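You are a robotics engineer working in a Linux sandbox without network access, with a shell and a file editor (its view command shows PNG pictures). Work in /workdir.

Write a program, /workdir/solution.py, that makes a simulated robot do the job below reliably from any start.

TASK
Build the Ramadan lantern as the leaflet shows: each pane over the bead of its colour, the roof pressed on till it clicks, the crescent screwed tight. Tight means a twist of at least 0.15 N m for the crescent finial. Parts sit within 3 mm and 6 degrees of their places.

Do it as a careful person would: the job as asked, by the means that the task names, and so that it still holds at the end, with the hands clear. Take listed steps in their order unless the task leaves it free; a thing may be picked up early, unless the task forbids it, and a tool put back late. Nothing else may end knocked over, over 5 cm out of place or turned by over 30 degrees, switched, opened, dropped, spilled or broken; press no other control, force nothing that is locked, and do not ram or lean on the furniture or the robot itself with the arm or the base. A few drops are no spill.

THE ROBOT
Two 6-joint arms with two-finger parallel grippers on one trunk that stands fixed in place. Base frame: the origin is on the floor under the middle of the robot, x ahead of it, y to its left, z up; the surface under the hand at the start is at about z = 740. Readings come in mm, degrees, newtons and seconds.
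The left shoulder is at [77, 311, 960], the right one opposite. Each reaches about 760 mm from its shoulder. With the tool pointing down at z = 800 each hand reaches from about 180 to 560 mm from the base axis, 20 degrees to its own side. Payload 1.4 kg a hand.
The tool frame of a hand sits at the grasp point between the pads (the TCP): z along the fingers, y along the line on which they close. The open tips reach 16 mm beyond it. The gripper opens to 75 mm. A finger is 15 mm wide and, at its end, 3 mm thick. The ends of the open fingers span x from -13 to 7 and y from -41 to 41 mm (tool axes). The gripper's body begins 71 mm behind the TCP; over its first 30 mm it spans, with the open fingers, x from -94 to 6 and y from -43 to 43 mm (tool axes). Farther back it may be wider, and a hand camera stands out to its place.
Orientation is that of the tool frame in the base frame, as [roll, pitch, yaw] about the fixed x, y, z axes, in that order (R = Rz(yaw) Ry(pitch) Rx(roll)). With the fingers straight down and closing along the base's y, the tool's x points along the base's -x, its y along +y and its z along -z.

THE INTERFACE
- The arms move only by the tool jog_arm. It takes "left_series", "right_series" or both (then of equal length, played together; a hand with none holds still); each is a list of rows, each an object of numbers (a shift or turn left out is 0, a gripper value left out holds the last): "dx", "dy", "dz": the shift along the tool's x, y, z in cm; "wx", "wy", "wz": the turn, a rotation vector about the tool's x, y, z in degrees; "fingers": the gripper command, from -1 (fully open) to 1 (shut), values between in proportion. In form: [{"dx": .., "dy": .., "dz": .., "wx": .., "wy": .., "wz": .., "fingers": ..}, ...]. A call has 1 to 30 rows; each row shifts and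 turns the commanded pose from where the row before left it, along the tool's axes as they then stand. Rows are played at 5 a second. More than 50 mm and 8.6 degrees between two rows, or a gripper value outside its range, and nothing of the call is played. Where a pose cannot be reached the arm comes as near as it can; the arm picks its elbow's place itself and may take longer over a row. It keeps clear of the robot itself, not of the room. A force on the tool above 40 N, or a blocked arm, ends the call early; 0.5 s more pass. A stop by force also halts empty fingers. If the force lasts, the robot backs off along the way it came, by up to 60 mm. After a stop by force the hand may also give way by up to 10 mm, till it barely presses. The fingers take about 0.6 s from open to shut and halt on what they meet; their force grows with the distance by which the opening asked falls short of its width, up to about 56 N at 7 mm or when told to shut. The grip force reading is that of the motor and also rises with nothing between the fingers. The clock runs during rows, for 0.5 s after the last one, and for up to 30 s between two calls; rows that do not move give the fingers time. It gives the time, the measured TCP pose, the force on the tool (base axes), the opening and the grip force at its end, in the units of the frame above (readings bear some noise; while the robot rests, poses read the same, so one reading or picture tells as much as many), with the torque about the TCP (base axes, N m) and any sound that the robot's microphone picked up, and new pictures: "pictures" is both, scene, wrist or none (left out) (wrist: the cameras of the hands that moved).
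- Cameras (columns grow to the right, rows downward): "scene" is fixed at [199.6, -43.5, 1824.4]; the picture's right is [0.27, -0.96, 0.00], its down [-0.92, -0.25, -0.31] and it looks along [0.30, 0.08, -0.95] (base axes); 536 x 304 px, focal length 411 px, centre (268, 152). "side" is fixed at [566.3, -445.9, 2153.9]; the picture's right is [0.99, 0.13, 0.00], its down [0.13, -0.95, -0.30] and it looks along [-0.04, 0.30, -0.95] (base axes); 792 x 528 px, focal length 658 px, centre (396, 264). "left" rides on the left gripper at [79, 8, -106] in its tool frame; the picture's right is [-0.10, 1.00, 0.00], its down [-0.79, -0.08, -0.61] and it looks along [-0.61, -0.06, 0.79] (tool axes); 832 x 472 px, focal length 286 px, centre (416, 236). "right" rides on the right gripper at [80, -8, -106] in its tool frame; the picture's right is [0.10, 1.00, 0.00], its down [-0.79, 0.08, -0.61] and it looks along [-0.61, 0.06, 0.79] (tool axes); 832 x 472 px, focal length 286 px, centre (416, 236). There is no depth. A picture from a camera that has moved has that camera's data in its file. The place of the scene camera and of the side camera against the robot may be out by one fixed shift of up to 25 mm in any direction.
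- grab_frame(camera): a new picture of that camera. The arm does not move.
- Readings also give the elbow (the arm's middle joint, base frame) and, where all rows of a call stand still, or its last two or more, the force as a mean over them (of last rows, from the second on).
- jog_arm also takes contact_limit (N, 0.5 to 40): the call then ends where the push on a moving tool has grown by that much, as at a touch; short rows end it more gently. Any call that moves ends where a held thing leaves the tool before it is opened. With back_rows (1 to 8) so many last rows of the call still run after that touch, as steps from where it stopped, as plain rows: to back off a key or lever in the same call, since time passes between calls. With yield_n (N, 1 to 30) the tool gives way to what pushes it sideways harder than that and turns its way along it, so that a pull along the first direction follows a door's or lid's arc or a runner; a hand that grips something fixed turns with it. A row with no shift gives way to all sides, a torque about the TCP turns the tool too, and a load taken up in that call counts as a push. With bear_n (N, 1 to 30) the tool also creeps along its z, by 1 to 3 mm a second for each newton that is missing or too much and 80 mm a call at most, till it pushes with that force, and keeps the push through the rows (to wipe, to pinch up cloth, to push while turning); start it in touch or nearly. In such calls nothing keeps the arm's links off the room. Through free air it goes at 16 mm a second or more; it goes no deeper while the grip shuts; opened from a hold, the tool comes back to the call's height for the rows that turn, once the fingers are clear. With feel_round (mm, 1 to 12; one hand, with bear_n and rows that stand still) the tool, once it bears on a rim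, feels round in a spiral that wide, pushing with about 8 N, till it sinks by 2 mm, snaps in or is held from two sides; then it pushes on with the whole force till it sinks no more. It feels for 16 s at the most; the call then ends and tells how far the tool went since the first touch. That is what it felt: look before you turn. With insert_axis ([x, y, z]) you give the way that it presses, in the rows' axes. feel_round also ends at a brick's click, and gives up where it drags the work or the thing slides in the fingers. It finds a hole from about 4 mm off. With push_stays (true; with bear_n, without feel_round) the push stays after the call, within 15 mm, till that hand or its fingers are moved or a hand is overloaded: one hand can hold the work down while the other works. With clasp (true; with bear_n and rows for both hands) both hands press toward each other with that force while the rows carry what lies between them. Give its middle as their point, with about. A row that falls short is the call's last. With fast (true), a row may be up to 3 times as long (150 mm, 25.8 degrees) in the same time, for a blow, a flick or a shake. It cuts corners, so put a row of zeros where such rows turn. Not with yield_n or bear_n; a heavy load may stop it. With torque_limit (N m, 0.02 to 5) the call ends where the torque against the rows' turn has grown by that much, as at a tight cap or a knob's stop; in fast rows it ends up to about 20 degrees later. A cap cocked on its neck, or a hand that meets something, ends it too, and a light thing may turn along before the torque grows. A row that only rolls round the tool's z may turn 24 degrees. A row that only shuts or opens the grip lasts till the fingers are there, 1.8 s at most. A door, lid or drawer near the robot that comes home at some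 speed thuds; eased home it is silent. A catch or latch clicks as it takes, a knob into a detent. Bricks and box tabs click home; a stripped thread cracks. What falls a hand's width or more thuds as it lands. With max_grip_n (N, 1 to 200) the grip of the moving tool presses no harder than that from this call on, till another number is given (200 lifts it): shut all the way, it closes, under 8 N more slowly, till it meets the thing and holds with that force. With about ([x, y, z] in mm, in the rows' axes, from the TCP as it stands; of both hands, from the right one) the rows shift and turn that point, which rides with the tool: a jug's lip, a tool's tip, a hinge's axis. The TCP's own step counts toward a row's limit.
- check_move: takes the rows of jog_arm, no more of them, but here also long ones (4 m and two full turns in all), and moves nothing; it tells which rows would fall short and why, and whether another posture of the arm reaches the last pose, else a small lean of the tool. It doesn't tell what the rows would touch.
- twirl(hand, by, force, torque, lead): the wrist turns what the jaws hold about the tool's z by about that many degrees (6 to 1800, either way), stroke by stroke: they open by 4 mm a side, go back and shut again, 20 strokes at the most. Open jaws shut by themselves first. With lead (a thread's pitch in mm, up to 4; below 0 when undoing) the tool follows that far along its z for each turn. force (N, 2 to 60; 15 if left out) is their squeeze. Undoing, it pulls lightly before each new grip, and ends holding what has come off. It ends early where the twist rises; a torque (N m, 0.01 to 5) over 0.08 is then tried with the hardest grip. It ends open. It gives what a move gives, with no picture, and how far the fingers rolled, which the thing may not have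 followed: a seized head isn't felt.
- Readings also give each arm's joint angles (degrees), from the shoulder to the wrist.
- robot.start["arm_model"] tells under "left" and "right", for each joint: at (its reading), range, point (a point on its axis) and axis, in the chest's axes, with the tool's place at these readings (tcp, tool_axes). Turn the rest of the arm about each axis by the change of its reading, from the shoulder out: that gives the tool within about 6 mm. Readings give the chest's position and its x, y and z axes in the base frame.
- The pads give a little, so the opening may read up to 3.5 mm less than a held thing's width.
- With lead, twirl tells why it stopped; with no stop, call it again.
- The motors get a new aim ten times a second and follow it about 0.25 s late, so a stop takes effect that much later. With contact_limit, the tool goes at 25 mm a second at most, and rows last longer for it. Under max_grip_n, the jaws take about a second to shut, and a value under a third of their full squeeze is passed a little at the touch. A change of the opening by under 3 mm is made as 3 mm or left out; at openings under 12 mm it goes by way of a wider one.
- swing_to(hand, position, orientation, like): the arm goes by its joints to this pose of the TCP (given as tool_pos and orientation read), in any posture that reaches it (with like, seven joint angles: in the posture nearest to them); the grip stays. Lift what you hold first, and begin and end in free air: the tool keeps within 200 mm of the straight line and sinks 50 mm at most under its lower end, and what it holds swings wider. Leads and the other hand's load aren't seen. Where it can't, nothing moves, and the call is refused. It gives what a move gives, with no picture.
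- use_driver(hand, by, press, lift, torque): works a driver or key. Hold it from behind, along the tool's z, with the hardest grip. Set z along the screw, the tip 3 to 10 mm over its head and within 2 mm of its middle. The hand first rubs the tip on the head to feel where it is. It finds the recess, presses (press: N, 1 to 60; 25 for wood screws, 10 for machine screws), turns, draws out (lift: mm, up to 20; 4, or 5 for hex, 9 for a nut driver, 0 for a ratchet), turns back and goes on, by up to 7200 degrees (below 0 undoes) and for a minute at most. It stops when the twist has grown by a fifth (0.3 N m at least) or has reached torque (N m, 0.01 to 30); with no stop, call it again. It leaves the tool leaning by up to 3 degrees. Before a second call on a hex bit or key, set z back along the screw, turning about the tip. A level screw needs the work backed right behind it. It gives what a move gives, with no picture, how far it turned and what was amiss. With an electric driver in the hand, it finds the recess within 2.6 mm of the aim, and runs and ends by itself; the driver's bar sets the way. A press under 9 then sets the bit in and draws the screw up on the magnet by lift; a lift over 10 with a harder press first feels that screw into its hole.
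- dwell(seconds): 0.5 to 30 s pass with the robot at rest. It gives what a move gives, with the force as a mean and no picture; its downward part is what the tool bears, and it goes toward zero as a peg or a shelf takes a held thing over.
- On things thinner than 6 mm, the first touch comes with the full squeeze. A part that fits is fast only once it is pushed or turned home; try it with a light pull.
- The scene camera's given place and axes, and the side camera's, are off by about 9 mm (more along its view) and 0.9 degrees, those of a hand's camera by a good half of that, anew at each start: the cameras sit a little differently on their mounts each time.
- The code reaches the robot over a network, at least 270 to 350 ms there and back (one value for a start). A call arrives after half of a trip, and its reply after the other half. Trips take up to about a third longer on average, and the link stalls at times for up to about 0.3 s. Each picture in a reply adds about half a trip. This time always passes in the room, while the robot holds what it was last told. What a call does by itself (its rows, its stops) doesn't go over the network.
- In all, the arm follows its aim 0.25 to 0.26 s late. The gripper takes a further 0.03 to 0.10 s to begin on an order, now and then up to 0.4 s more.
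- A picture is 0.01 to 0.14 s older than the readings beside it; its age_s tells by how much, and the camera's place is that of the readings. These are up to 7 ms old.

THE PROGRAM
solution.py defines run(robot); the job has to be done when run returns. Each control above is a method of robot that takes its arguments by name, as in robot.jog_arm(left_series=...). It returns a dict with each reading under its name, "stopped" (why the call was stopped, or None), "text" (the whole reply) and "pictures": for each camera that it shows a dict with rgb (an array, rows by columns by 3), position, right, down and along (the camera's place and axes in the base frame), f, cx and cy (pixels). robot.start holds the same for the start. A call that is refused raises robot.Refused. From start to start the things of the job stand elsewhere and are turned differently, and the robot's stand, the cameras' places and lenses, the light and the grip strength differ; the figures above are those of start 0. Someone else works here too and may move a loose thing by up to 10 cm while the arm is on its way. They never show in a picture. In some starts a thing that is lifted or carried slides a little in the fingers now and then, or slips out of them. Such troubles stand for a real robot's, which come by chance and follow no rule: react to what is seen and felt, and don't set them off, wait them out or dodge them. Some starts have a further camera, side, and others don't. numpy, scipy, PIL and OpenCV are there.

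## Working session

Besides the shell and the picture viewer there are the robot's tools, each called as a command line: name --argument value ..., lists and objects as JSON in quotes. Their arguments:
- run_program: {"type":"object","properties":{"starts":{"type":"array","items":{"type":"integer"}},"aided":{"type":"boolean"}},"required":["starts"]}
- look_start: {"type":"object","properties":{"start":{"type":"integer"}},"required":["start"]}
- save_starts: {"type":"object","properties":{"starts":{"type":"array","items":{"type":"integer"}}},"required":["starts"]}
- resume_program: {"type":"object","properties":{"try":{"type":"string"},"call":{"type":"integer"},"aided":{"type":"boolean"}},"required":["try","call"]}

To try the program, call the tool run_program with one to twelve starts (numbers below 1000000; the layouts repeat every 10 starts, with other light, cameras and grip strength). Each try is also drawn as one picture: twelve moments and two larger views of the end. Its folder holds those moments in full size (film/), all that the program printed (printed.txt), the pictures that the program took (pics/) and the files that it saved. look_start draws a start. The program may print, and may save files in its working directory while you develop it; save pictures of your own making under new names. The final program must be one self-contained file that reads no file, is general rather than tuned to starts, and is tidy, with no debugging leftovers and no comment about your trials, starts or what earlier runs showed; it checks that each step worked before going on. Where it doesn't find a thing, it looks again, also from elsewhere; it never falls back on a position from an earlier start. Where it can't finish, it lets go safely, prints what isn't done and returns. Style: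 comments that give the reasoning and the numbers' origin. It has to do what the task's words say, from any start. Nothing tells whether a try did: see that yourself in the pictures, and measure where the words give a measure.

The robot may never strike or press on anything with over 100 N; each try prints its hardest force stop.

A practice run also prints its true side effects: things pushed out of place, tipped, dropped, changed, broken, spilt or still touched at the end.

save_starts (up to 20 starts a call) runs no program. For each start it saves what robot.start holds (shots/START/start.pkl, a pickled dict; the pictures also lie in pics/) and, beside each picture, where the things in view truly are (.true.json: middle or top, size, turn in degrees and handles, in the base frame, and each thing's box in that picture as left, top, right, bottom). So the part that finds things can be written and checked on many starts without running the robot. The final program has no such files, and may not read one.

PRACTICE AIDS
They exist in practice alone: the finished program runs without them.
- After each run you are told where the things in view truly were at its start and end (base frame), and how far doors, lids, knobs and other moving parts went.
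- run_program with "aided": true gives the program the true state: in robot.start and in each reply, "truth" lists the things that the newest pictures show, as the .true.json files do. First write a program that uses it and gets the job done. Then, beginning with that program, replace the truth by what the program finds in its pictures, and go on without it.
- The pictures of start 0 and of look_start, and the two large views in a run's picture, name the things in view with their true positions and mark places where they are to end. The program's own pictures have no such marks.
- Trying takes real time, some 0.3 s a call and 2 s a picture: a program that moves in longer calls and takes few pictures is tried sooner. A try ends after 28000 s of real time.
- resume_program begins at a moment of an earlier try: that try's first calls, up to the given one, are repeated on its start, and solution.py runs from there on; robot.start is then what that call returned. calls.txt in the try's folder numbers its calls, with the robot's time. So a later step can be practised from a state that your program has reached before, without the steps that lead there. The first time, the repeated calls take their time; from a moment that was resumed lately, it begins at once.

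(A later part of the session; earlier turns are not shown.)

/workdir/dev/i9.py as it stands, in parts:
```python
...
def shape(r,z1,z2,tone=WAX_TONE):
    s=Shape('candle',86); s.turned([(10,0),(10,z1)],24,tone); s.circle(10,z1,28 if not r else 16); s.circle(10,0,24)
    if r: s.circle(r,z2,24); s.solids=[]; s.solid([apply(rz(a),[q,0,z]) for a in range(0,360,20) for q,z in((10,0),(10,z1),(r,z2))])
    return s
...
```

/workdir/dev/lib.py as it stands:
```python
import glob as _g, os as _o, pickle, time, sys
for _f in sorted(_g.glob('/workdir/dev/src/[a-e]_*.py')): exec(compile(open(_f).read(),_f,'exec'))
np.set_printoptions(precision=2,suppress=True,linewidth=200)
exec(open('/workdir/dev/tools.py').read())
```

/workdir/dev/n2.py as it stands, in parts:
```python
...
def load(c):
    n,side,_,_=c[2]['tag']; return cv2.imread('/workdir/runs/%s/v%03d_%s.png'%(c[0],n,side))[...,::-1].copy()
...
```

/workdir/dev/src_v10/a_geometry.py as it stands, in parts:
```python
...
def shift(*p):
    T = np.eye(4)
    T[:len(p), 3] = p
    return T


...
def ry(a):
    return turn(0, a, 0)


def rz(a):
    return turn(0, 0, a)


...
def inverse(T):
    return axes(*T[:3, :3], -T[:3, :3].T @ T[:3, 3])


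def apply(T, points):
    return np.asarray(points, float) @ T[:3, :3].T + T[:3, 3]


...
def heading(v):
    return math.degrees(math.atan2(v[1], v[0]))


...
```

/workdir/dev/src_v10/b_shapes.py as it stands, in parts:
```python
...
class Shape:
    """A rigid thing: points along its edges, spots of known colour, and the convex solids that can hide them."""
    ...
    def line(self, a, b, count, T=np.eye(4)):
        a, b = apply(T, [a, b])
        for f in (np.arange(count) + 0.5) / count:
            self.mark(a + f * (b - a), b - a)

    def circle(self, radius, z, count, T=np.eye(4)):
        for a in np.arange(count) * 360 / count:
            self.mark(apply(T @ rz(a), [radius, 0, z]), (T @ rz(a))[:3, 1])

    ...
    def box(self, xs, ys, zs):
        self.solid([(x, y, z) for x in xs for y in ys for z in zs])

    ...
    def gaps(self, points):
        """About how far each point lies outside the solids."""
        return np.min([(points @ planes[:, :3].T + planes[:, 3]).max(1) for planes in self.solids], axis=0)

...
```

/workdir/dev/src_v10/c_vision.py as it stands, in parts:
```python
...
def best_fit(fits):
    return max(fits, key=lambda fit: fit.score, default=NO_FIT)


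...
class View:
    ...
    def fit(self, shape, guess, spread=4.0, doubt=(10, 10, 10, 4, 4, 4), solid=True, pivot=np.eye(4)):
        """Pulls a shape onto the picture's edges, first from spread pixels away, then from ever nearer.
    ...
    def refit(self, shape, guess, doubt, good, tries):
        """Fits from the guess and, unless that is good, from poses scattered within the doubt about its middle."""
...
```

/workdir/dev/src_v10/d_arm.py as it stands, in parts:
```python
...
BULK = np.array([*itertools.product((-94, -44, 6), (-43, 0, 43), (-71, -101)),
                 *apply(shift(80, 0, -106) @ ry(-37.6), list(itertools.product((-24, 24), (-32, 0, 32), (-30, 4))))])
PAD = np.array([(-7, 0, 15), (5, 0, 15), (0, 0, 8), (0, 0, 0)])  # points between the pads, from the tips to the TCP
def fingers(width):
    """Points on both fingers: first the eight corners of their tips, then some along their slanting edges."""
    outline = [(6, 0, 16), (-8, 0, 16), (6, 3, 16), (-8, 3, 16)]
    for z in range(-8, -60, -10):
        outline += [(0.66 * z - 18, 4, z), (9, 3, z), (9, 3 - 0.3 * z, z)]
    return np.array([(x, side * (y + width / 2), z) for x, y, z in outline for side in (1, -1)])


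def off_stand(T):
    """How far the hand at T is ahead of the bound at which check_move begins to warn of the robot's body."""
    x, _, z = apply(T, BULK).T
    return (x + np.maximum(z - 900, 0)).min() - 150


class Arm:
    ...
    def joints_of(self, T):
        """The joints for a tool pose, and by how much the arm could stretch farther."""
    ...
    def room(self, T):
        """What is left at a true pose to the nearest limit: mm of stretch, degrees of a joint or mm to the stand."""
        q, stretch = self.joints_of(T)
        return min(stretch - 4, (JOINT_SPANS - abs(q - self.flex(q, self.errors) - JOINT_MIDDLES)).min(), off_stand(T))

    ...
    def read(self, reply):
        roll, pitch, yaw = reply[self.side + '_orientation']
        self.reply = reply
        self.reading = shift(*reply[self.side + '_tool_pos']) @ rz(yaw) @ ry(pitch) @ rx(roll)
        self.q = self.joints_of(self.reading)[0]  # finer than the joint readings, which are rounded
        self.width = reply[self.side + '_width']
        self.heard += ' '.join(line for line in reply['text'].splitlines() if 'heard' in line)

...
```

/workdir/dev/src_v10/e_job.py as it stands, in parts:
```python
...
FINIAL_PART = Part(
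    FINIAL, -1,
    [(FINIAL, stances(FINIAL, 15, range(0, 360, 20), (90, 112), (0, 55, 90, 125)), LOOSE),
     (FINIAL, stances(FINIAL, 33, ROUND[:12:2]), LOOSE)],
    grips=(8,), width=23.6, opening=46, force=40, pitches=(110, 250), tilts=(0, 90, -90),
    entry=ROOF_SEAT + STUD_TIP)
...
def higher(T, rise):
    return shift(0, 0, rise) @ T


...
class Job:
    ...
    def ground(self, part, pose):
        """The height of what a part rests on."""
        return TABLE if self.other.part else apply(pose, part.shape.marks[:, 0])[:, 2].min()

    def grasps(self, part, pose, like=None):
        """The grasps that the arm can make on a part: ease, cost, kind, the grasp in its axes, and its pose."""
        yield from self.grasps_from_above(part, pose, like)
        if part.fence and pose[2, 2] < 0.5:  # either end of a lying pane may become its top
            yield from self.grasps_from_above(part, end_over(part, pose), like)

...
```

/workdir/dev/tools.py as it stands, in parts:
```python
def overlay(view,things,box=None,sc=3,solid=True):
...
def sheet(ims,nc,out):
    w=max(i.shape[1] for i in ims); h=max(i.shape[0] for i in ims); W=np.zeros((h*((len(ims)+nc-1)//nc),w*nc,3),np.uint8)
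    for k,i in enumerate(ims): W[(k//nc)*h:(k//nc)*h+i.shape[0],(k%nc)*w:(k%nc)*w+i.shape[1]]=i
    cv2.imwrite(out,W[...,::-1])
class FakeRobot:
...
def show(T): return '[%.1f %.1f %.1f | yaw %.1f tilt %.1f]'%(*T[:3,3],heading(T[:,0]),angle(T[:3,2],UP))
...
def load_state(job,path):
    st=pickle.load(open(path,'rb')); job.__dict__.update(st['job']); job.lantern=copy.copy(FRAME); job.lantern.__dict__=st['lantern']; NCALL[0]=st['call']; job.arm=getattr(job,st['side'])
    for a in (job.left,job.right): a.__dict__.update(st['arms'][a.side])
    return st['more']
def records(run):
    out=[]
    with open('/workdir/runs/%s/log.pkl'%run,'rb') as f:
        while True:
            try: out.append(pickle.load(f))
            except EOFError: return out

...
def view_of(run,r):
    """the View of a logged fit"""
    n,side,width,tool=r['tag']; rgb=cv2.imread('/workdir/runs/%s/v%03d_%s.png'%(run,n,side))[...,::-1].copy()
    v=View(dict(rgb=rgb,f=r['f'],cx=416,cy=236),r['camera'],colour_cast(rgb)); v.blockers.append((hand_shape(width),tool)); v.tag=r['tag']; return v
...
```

```bash
cd /workdir/dev; grep -l "^#[0-9]* drag" ../runs/*/out.txt; cat > r2.py <<'EOF'
from lib import *
import lib
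run='041_start314'; s=pickle.load(open('/workdir/shots/204/start.pkl','rb')); job=Job(FakeRobot(s)); import glob
st=sorted(glob.glob('/workdir/runs/%s/state_*.pkl'%run),key=_o.path.getmtime)[-1] if False else '/workdir/runs/%s/state_9.pkl'%run
load_state(job,st)
R=records(run); pose=max((r for r in R if r['kind']=='fit' and r['call']==402 and r['name']=='finial'),key=lambda r:r['score'])['pose']; print(show(pose),pose[:3,2])
part=FINIAL_PART
for arm in (job.right,job.left):
    job.arm=arm; shut=fingers(part.width); first=heading(pose[2]); out=[]
    for side,pitch in itertools.product(part.sides,range(50,311,5)):
        grasp=shift(0,0,8)@rz(first+side)@ry(pitch); T=pose@grasp
        if T[2,2]>-.5: continue
        back=max(0,(job.ground(part,pose)+1.5-apply(T,shut)[:,2].min())/-T[2,2]); T=T@shift(0,0,-back)
        q,stretch=arm.joints_of(T); out.append((arm.room(T),side,pitch,T[2,2],back,stretch,off_stand(T),*q,apply(T,BULK)[:,2].min()))
    out.sort(key=lambda o:-o[0]); print(arm.side); print(np.array(out[:8]))
EOF
python r2.py; python - <<'EOF'
import json
for t in json.load(open('/workdir/shots/204/pics/000_scene.true.json'))['things']: print({k:v for k,v in t.items() if k in('name','centre','size','yaw')})
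EOF
```

```text
[186.8 -238.3 759.1 | yaw 136.7 tilt 94.9] [ 0.72  0.69 -0.09]
right
[[ 35.34 210.   110.    -0.78  14.8  208.91  36.    18.53  41.49 120.73  53.9   14.65 -33.87 768.71]
 [ 32.1  225.   100.    -0.68  17.13 205.05  36.78   7.69  44.46 119.66  57.15  25.4  -47.61 768.5 ]
 [ 31.26 210.   115.    -0.75  15.46 194.34  46.5   20.37  45.41 116.65  57.99  13.02 -33.4  759.87]
 [ 29.8  195.   120.    -0.79  12.14 199.64  29.8   28.24  44.35 118.15  55.1    3.82 -19.96 760.82]
 [ 29.64 195.   125.    -0.74  12.59 184.18  40.48  29.3   48.92 113.74  59.61   2.81 -19.42 750.6 ]
 [ 28.53 225.   105.    -0.66  17.87 192.11  48.41  10.11  47.45 116.01  60.72  23.36 -47.19 761.68]
 [ 27.16 210.   120.    -0.7   16.15 180.13  56.91  22.14  49.4  112.55  62.09  11.46 -32.97 750.83]
 [ 25.48 210.   105.    -0.81  14.16 223.79  25.48  16.59  37.65 124.8   49.83  16.37 -34.39 777.28]]
left
[[  25.75    0.    215.     -0.5     3.79   70.06   25.75  -63.54   62.08   74.18   16.94  -55.83   58.6   716.49]
 [  18.82    0.    220.     -0.57    4.86   63.72   18.82  -64.68   61.85   71.31   22.92  -51.04   60.31  731.35]
 [  11.57    0.    225.     -0.64    5.56   56.99   11.57  -65.93   62.02   68.13   28.32  -46.19   61.33  744.87]
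 [   8.69  195.    135.     -0.62   13.47   17.95   59.02  -58.34   80.88   44.08   57.16  -51.66 -106.49  730.  ]
 [   8.51  195.    130.     -0.68   13.03   12.51   50.38  -59.14   81.75   39.04   62.54  -46.89 -106.09  740.31]
 [   7.83  195.    140.     -0.55   13.9    23.2    66.72  -57.67   80.54   48.26   51.77  -56.42 -107.35  719.77]
 [   6.33  180.    125.     -0.77    7.94   57.32   11.56  -61.2    66.44   68.29   33.3   -38.37 -108.85  758.62]
 [   6.18  180.    130.     -0.71    8.     60.18   20.21  -60.23   67.49   69.66   29.56  -43.31 -108.99  747.96]]
{'name': 'lantern frame', 'centre': [516.0, -16.0, 804.0], 'size': [173.0, 150.0, 128.0], 'yaw': 88.0}
{'name': 'tall wax candle', 'centre': [412.0, 324.0, 795.0], 'size': [20.0, 20.0, 86.0], 'yaw': -85.0}
{'name': 'red pane', 'centre': [477.0, 330.0, 803.0], 'size': [52.0, 4.0, 102.0], 'yaw': -85.0}
{'name': 'green pane', 'centre': [470.0, 406.0, 803.0], 'size': [52.0, 4.0, 102.0], 'yaw': -85.0}
{'name': 'blue pane', 'centre': [483.0, 254.0, 803.0], 'size': [52.0, 4.0, 102.0], 'yaw': -85.0}
{'name': 'red pane', 'centre': [543.0, 412.0, 803.0], 'size': [52.0, 4.0, 102.0], 'yaw': -85.0}
{'name': 'green pane', 'centre': [556.0, 261.0, 803.0], 'size': [52.0, 4.0, 102.0], 'yaw': -85.0}
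{'name': 'blue pane', 'centre': [549.0, 336.0, 803.0], 'size': [52.0, 4.0, 102.0], 'yaw': -85.0}
{'name': 'copper dome', 'centre': [518.0, -421.0, 773.0], 'size': [56.0, 56.0, 42.0], 'yaw': -132.0}
{'name': 'lantern roof', 'centre': [396.0, -270.0, 808.0], 'size': [141.0, 122.0, 112.0], 'yaw': -59.0}
{'name': 'crescent finial', 'centre': [384.0, -438.0, 749.0], 'size': [32.0, 24.0, 54.0], 'yaw': -109.0}
{'name': 'roof board', 'centre': [485.0, -300.0, 746.0], 'size': [260.0, 180.0, 12.0], 'yaw': -90.0}
{'name': 'pane board', 'centre': [482.0, 331.0, 756.0], 'size': [230.0, 200.0, 32.0], 'yaw': -85.0}
```

```bash
cd /workdir/dev; ls ../runs | tr '\n' ' ' | cut -c1-1500; cat >> r2.py <<'EOF'
job.arm=job.right; print(len(list(job.grasps(part,pose))),[(round(e,1),round(c,1),k) for e,c,k,*_ in job.grasps(part,pose)])
arm=job.right
for side,pitch in itertools.product((165,180,195,210),range(85,135,5)):
    grasp=shift(0,0,8)@rz(first+side)@ry(pitch); T=pose@grasp
    back=max(0,(job.ground(part,pose)+1.5-apply(T,shut)[:,2].min())/-T[2,2]); T=T@shift(0,0,-back); grasp=grasp@shift(0,0,-back)
    print(side,pitch,np.array([T[2,2],back,arm.room(T),off_stand(T),arm.room(higher(T,45)),apply(T,BULK)[:,2].min(),job.ground(part,pose),*(part.shape.gaps(apply(grasp, points)).min() for points in (PAD, np.r_[BULK, shut[8:]]))]))
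EOF
python r2.py | tail -42
```

```text
002_start3 003_start0 004_start7 006_start27 007_start27 008_start1 008_start4 009_start101 009_start102 009_start103 010_start103 010_start104 011_start104 012_start104 013_start104 014_start104 015_start104 016_start104 017_start104 018_start104 019_start104 020_start104 021_start110 021_start111 021_start112 021_start113 021_start114 021_start115 021_start116 021_start117 021_start118 021_start119 022_start103 022_start104 023_start103 023_start104 024_start110 024_start114 025_start114 026_start114 027_start120 027_start121 027_start122 027_start123 027_start125 027_start127 028_start130 028_start131 028_start133 028_start134 028_start136 028_start137 028_start138 028_start139 032_start134 032_start140 032_start141 032_start142 032_start143 032_start144 032_start145 032_start146 032_start147 032_start148 032_start149 032_start150 033_start134 033_start141 033_start142 033_start145 033_start146 033_start149 034_start153 034_start158 035_start153 035_start3000 035_start3001 035_start3002 035_start3003 035_start3004 035_start3007 035_start4005 035_start4006 035_start4007 035_start4008 035_start4009 036_start153 036_start3000 036_start3001 036_start3002 036_start3003 036_start3004 036_start3007 036_start4005 036_start4006 036_start4008 037_start0 038_start160 038_start162 038_start167 038_start2003 038_start2006 038_start3010 038_start3011 038_start3012 038_start3015 039_start3015 040_start2006 040_start300 040_start301 040_start3015 040_start302 040_start303 040_start304 040
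 [   6.18  180.    130.     -0.71    8.     60.18   20.21  -60.23   67.49   69.66   29.56  -43.31 -108.99  747.96]]
5 [(np.float64(1.7), np.float64(8.6), (8, 0, 265)), (np.float64(10.3), np.float64(4.5), (8, 0, 110)), (np.float64(4.2), np.float64(7.4), (8, 0, 95)), (np.float64(13.4), np.float64(6.9), (8, 0, 100)), (np.float64(11.0), np.float64(9.3), (8, 0, 90))]
165 85 [ -0.97   8.25 -84.78 -84.78 -70.28 823.73 745.57  -7.02   9.24]
165 90 [ -0.96   8.92 -78.67 -78.67 -60.5  816.16 745.57  -7.    10.43]
165 95 [ -0.95   9.54 -71.72 -71.72 -50.66 808.01 745.57  -6.87  11.46]
165 100 [ -0.93  10.12 -63.98 -63.98 -37.92 799.33 745.57  -6.63  10.98]
165 105 [ -0.91  10.66 -52.33 -52.33 -25.51 790.21 745.57  -6.31   8.27]
165 110 [ -0.88  11.18 -37.72 -37.72 -13.53 780.7  745.57  -5.91   8.9 ]
165 115 [ -0.84  11.67 -27.48 -27.48  -2.1  770.88 745.57  -5.45   6.85]
165 120 [ -0.79  12.14 -19.37 -19.37   8.71 760.82 745.57  -4.93   6.16]
165 125 [ -0.74  12.59 -10.89 -10.89  18.81 750.6  745.57  -4.37   7.8 ]
165 130 [ -0.68  13.03  -2.14  -2.14  21.16 740.31 745.57  -3.76   9.34]
180 85 [ -1.     4.7  -64.71 -64.71 -49.63 834.07 745.57  -7.37   6.9 ]
180 90 [ -1.     5.33 -56.78 -56.78 -38.63 826.38 745.57  -7.     7.82]
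180 95 [ -0.99   5.91 -48.19 -48.19 -24.02 817.97 745.57  -7.18   8.61]
180 100 [ -0.97   6.42 -32.99 -32.99  -9.84 809.01 745.57  -7.27   9.28]
180 105 [ -0.94   6.86 -21.84 -21.84   3.8  799.58 745.57  -7.29   9.26]
180 110 [ -0.91   7.24 -13.83 -13.83  16.78 789.75 745.57  -7.26   7.54]
180 115 [ -0.87   7.55  -5.54  -5.54  28.98 779.59 745.57  -7.19   8.59]
180 120 [ -0.82   7.79   2.95   2.95  30.1  769.19 745.57  -7.11   6.9 ]
180 125 [ -0.77   7.94  11.56  11.56  26.09 758.62 745.57  -7.03   5.23]
180 130 [ -0.71   8.    20.21  20.21  22.09 747.96 745.57  -7.     4.89]
195 85 [ -0.97   8.25 -43.62 -43.62 -28.   823.73 745.57  -7.02   9.14]
195 90 [ -0.96   8.92 -33.47 -33.47 -11.52 816.16 745.57  -7.    10.17]
195 95 [ -0.95   9.54 -17.75 -17.75   4.54 808.01 745.57  -6.87  11.19]
195 100 [ -0.93  10.12  -7.56  -7.56  20.07 799.33 745.57  -6.63  10.98]
195 105 [ -0.91  10.66   1.56   1.56  34.93 790.21 745.57  -6.31   8.36]
195 110 [ -0.88  11.18  10.88  10.88  33.63 780.7  745.57  -5.91   8.9 ]
195 115 [ -0.84  11.67  20.32  20.32  29.87 770.88 745.57  -5.45   6.85]
195 120 [ -0.79  12.14  29.8   29.8   26.08 760.82 745.57  -4.93   6.23]
195 125 [ -0.74  12.59  29.64  40.48  22.27 750.6  745.57  -4.37   7.88]
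195 130 [ -0.68  13.03  25.14  50.38  18.45 740.31 745.57  -3.76   9.41]
210 85 [ -0.87  11.55 -21.85 -21.85  -8.4  807.58 745.57  -7.31  11.74]
210 90 [ -0.86  12.23  -9.66  -9.66   8.86 800.72 745.57  -7.    12.86]
210 95 [ -0.85  12.88   4.71   4.71  25.66 793.35 745.57  -6.57  12.57]
210 100 [ -0.83  13.52  15.03  15.03  33.68 785.52 745.57  -6.04  10.39]
210 105 [ -0.81  14.16  25.48  25.48  30.28 777.28 745.57  -5.41   9.96]
210 110 [ -0.78  14.8   35.34  36.    26.84 768.71 745.57  -4.67   7.66]
210 115 [ -0.75  15.46  31.26  46.5   23.37 759.87 745.57  -3.85   7.58]
210 120 [ -0.7   16.15  27.16  56.91  19.88 750.83 745.57  -4.24   9.65]
210 125 [ -0.66  16.88  23.05  67.15  16.37 741.64 745.57  -4.98  11.65]
210 130 [ -0.61  17.68  18.93  77.18  12.85 732.4  745.57  -5.89  13.6 ]
```

```bash
cd /workdir/dev; cat x_res.py; cat x_drop.py x_d1.py; df -h /workdir | tail -1; cat > r3.py <<'EOF'
from lib import *
def rack(L=110,a=2.5,b=8.5,R=16,r=11,H=32):
    s=Shape('rack',32)
    for y,side in itertools.product((-5,68),(1,-1)):
        s.box((-L,L),(y+a*side,y+b*side),(12,32))
        for yy,z in ((a,32),(b,32),(b,12)): s.line([-L,y+yy*side,z],[L,y+yy*side,z],16)
        for x in (-L,L): s.line([x,y+b*side,12],[x,y+b*side,32],3); s.line([x,y+a*side,32],[x,y+b*side,32],1)
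    for k in (1,-1): s.line([-115,100*k,12],[115,100*k,12],16); s.line([115*k,-100,12],[115*k,100,12],16)
    s.circle(R,H,16,shift(0,-70)); s.circle(r,H,16,shift(0,-70))
    return s
run='041_start316'; R=records(run); ims=[]
for c in (187,188,189):
    v=view_of(run,[r for r in R if r['kind']=='fit' and r['call']==c][-1]); s=rack()
    f=v.refit(s,shift(468,302,738)@rz(-94),(8,8,8,2,2,3),.95,8); print(c,f.score,f.count,show(f.pose)); ims.append(overlay(v,[(s,f.pose)],box=(330,0,700,240) if c==187 else (150,0,720,330),sc=2.2 if c==187 else 1.5))
sheet(ims,2,'../pics/m.png')
EOF
python r3.py
```

```text
def RESUME(R):
    job=Job(R); more=load_state(job,STATE)
    P={p.shape.name:p for p in (CANDLE_PART,ROOF_PART,DOME_PART,FINIAL_PART,*PANE_PARTS.values())}
    rest=[(ROOF_PART,[shift(0,0,ROOF_SEAT)]),(DOME_PART,[shift(0,0,DOME_SEAT)]),(FINIAL_PART,[shift(0,0,FINIAL_START)])]
    found=more.get('found')
    if 'screw' not in STATE:
        k=int(STATE[-5])
        for part,seats in (rest[k-7:] if k>=7 else [(P[more['part']],more['seats'])]):
            while seats: found=job.mount(part,seats)
    if 'screw' in STATE or k>=7: job.screw_tight()
    job.park(); print('done')
# dev: the program lets parts fall on purpose, to practise getting them back
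def inject(job_cls,robot):
    rng=np.random.default_rng(int(abs(robot.start['left_tool_pos'][0]*1000+robot.start['right_ft_force'][0]*100+robot.start['pictures']['left']['rgb'].sum()))%2**31)
    todo=dict(DROPS); h0=job_cls.hover; m1=job_cls.mount
    def hover(job,part,seat):
        n=part.shape.name
        if todo.get(n,0)>0:
            todo[n]-=1; arm=job.arm; mode=rng.choice(MODES)
            if mode>0:
                over=higher(job.frame@seat,part.entry-seat[2,3]+HOVER)@inverse(arm.held)
                a=job.raised(arm.tool,TABLE+max(130,job.top)+18); 
                if mode==1: arm.go(a)
                else:
                    f=rng.uniform(.15,.62); b=job.raised(shift(*(f*(over-a)[:2,3]))@a,TABLE+max(130,job.top)+18); arm.go(a,b)
            log('DROP',n,mode,show(arm.tool)); arm.hold(width=part.opening); arm.robot.dwell(seconds=2); arm.width=0; arm.part=None; job.last_place=arm.tool[:2,3]
            raise Failed('dropped on purpose')
        return h0(job,part,seat)
    def mount(job,part,seats):
        try: return m1(job,part,seats)
        except Lost as e:
            log('LOST',part.shape.name,e); job.clear_away(); 
            if part in (ROOF_PART,DOME_PART,FINIAL_PART): raise
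            seats.pop(0)
    job_cls.hover=hover; job_cls.mount=mount
_run2=_run
def _run(R):
    inject(Job,R); _run2(R)
_S=int(os.getcwd().split('start')[-1]) if 'start' in os.getcwd() else 0
_k=_S%1000; MODES=[0,1,2,2]
if _S<1000: DROPS={}
elif _S<2000: DROPS={'candle':1,'red pane':1,'green pane':1,'blue pane':1,'roof':1,'dome':1,'finial':1}
elif _S<3000: DROPS={('red pane','green pane','blue pane')[_k%3]:1,('candle','roof','dome','finial')[_k%4]:1}
elif _S<4000: DROPS={'red pane':1,'green pane':1,'blue pane':1}
elif _S<5000: DROPS={'candle':1,'roof':1,'dome':1,'finial':1}
if DROPS: Job.screw_tight=lambda job: None
/dev/vda        252G   16G   66G  20% /
187 0.7250920215832888 233 [472.2 301.5 734.3 | yaw -94.6 tilt 0.6]
188 0.7023031477797252 169 [467.4 304.4 736.9 | yaw -94.1 tilt 0.4]
189 0.6910207049801615 166 [465.3 305.8 730.1 | yaw -94.3 tilt 2.6]
```

View /workdir/pics/m.png

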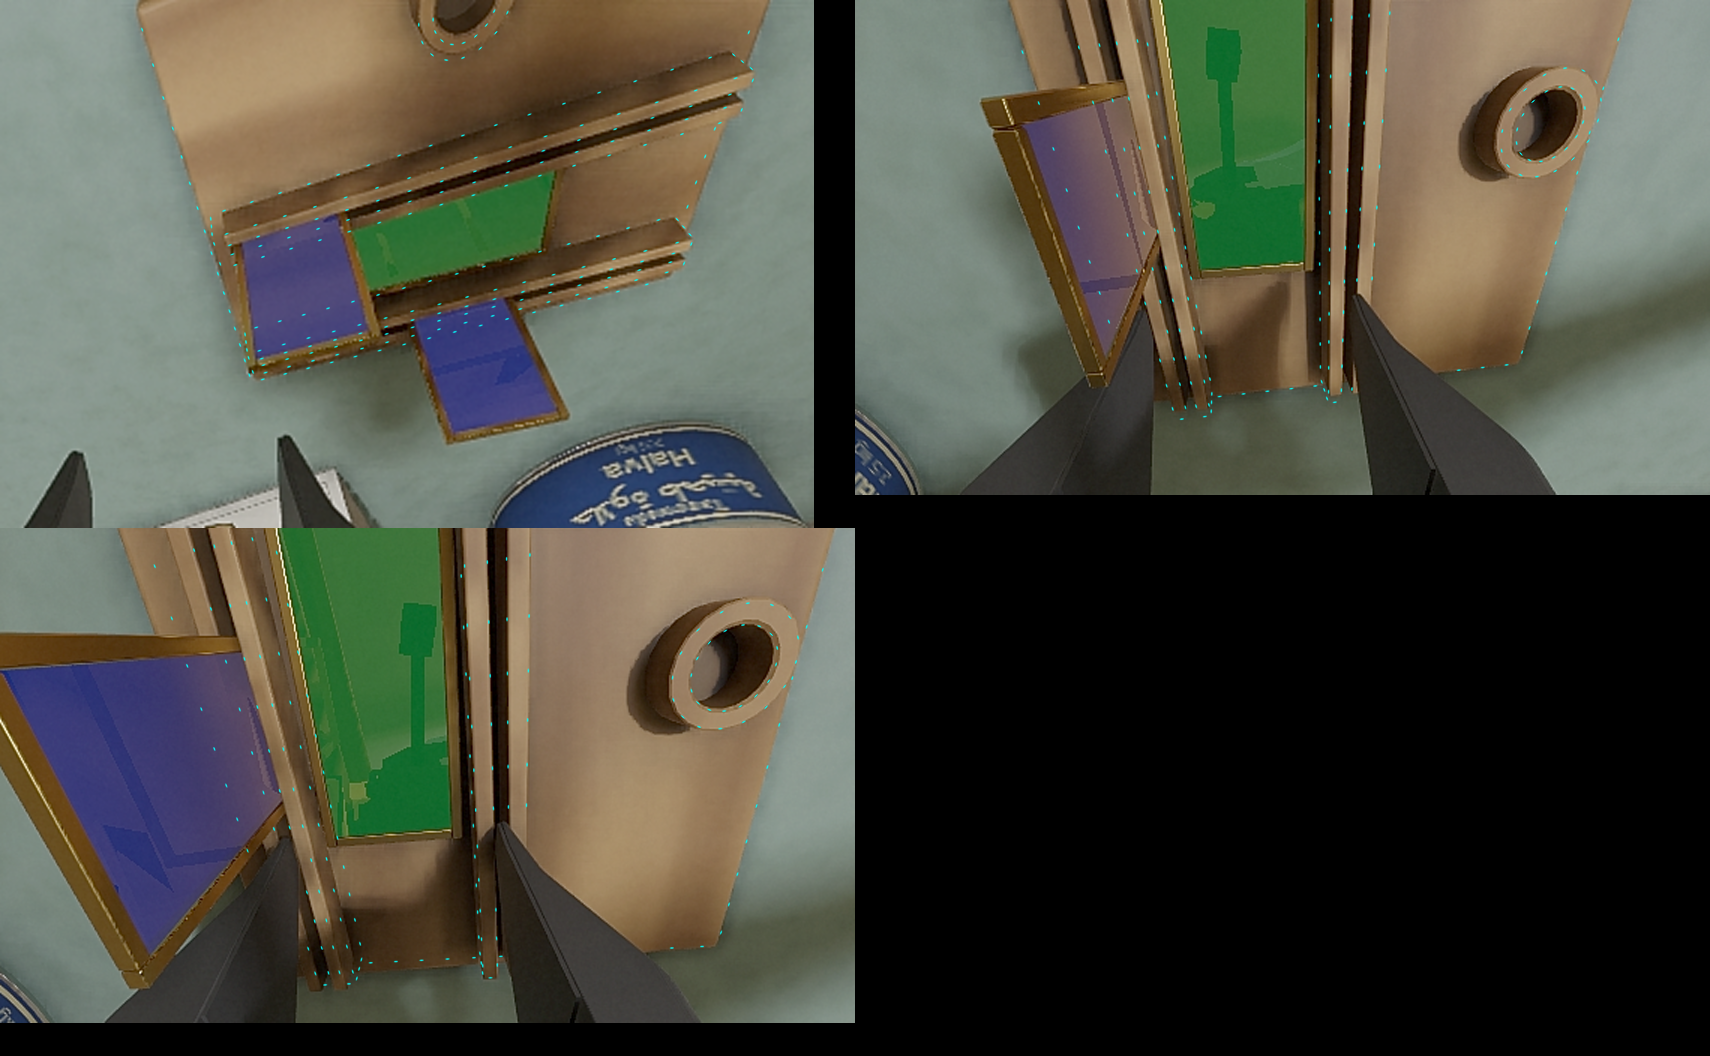

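```bash
cd /workdir/dev; cat > r4.py <<'EOF'
from lib import *
def rack(L=108,a=2.5,b=7.5,R=17,r=11.5,y0=-5,y1=68,yc=-70):
    s=Shape('rack',32)
    for y,side in itertools.product((y0,y1),(1,-1)):
        s.box((-L,L),(y+a*side,y+b*side),(12,32))
        for yy,z in ((a,32),(b,32),(b,12)): s.line([-L,y+yy*side,z],[L,y+yy*side,z],12)
        for x in (-L,L): s.line([x,y+b*side,12],[x,y+b*side,32],3); s.line([x,y+a*side,32],[x,y+b*side,32],1)
    for k in (1,-1): s.line([-115,100*k,12],[115,100*k,12],16); s.line([115*k,-100,12],[115*k,100,12],16)
    s.circle(R,32,16,shift(0,yc)); s.circle(r,32,16,shift(0,yc))
    return s
if __name__=='__main__':
    V=[]
    for k in (310,311,312,313,315,317,318,319,326):
        run='041_start%d'%k; R=records(run); L=open('../runs/%s/out.txt'%run).read().split('===== blue pane')[-1]; calls=[int(l.split()[0][1:]) for l in L.split('\n') if 'spot blue' in l][:3]
        for c in calls[1:]:
            F=[r for r in R if r['kind']=='fit' and r['call']==c and r['name']=='blue pane']; r=max(F,key=lambda r:r['score']); v=view_of(run,r); s=rack(); P=r['pose']
            if P[2,2]<.9: continue
            f=best_fit(v.fit(s,P@inverse(shift(x,y,12)@rz(a)),6,(6,6,6,2,2,4)) for x in (-76,0,76) for y in (-5,68) for a in (0,180)); print(k,c,round(f.score,2),f.count,show(f.pose),(inverse(f.pose)@P)[:3,3]); V.append((v,f.pose))
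    p=dict(L=108,a=2.5,b=7.5,R=17,r=11.5,y0=-5,y1=68,yc=-70)
    def total(p):
        s=rack(**p); return np.mean([v.fit(s,T,2).score for v,T in V])
    best=total(p)
    for d in (1,1,.5):
        for n in p:
            for sg in (1,-1):
                q={**p,n:p[n]+sg*d}; t=total(q)
                if t>best: best,p=t,q; break
        print(best,p)
EOF
time python r4.py
```

```text
310 243 0.65 123 [517.4 330.7 736.2 | yaw -81.6 tilt 0.7] [ 0.61 66.99 13.37]
310 244 0.62 93 [519.1 326.8 736.6 | yaw -81.3 tilt 1.8] [-0.51 66.3  15.  ]
311 216 0.71 110 [475.2 381.0 738.2 | yaw -88.7 tilt 1.8] [-1.16 67.08 14.11]
311 217 0.69 101 [476.1 381.2 738.9 | yaw -90.4 tilt 1.2] [ 1.04 67.18 14.17]
312 239 0.68 103 [517.4 334.2 735.1 | yaw -84.8 tilt 1.3] [ 0.87 66.68 14.12]
312 241 0.68 92 [518.2 329.9 735.2 | yaw -84.3 tilt 1.5] [-0.3  67.03 15.32]
313 244 0.68 122 [466.7 287.1 737.6 | yaw -80.8 tilt 1.4] [ 2.09 67.92 12.36]
313 245 0.66 97 [467.3 285.8 738.1 | yaw -80.2 tilt 1.2] [ 0.67 68.2  13.36]
315 248 0.73 133 [526.2 183.5 737.6 | yaw -91.1 tilt 0.6] [ 2.03 69.51 12.49]
315 251 0.7 93 [526.1 182.8 738.1 | yaw -90.6 tilt 1.4] [-0.05 67.86 15.16]
317 243 0.73 132 [477.5 210.6 735.5 | yaw -87.2 tilt 1.5] [ 3.01 70.45 12.66]
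317 245 0.69 102 [478.5 209.9 735.4 | yaw -86.8 tilt 1.0] [ 0.99 68.44 14.14]
318 324 0.71 140 [482.7 189.2 738.0 | yaw -87.2 tilt 1.5] [ 0.86 66.65 11.96]
318 325 0.68 95 [484.2 187.8 738.2 | yaw -86.4 tilt 2.1] [ 0.   67.07 14.81]
319 248 0.69 116 [477.5 303.9 737.6 | yaw -81.9 tilt 1.3] [ 1.92 67.95 12.84]
319 250 0.68 94 [477.6 303.5 739.4 | yaw -81.2 tilt 1.6] [ 1.29 68.24 13.41]
326 245 0.7 96 [469.7 303.2 736.4 | yaw -94.9 tilt 0.9] [ 0.18 68.32 13.74]
326 246 0.7 98 [470.0 304.4 736.1 | yaw -95.4 tilt 1.2] [ 1.24 68.38 13.74]
0.8094338483185851 {'L': 107, 'a': 2.5, 'b': 8.5, 'R': 17, 'r': 11.5, 'y0': -6, 'y1': 69, 'yc': -70}
0.8599172227638302 {'L': 106, 'a': 2.5, 'b': 8.5, 'R': 17, 'r': 11.5, 'y0': -5, 'y1': 69, 'yc': -70}
0.8700686219808048 {'L': 106, 'a': 2.0, 'b': 8.5, 'R': 17, 'r': 11.5, 'y0': -5, 'y1': 69, 'yc': -70}
real	0m7.774s
user	0m7.699s
sys	0m0.180s
```

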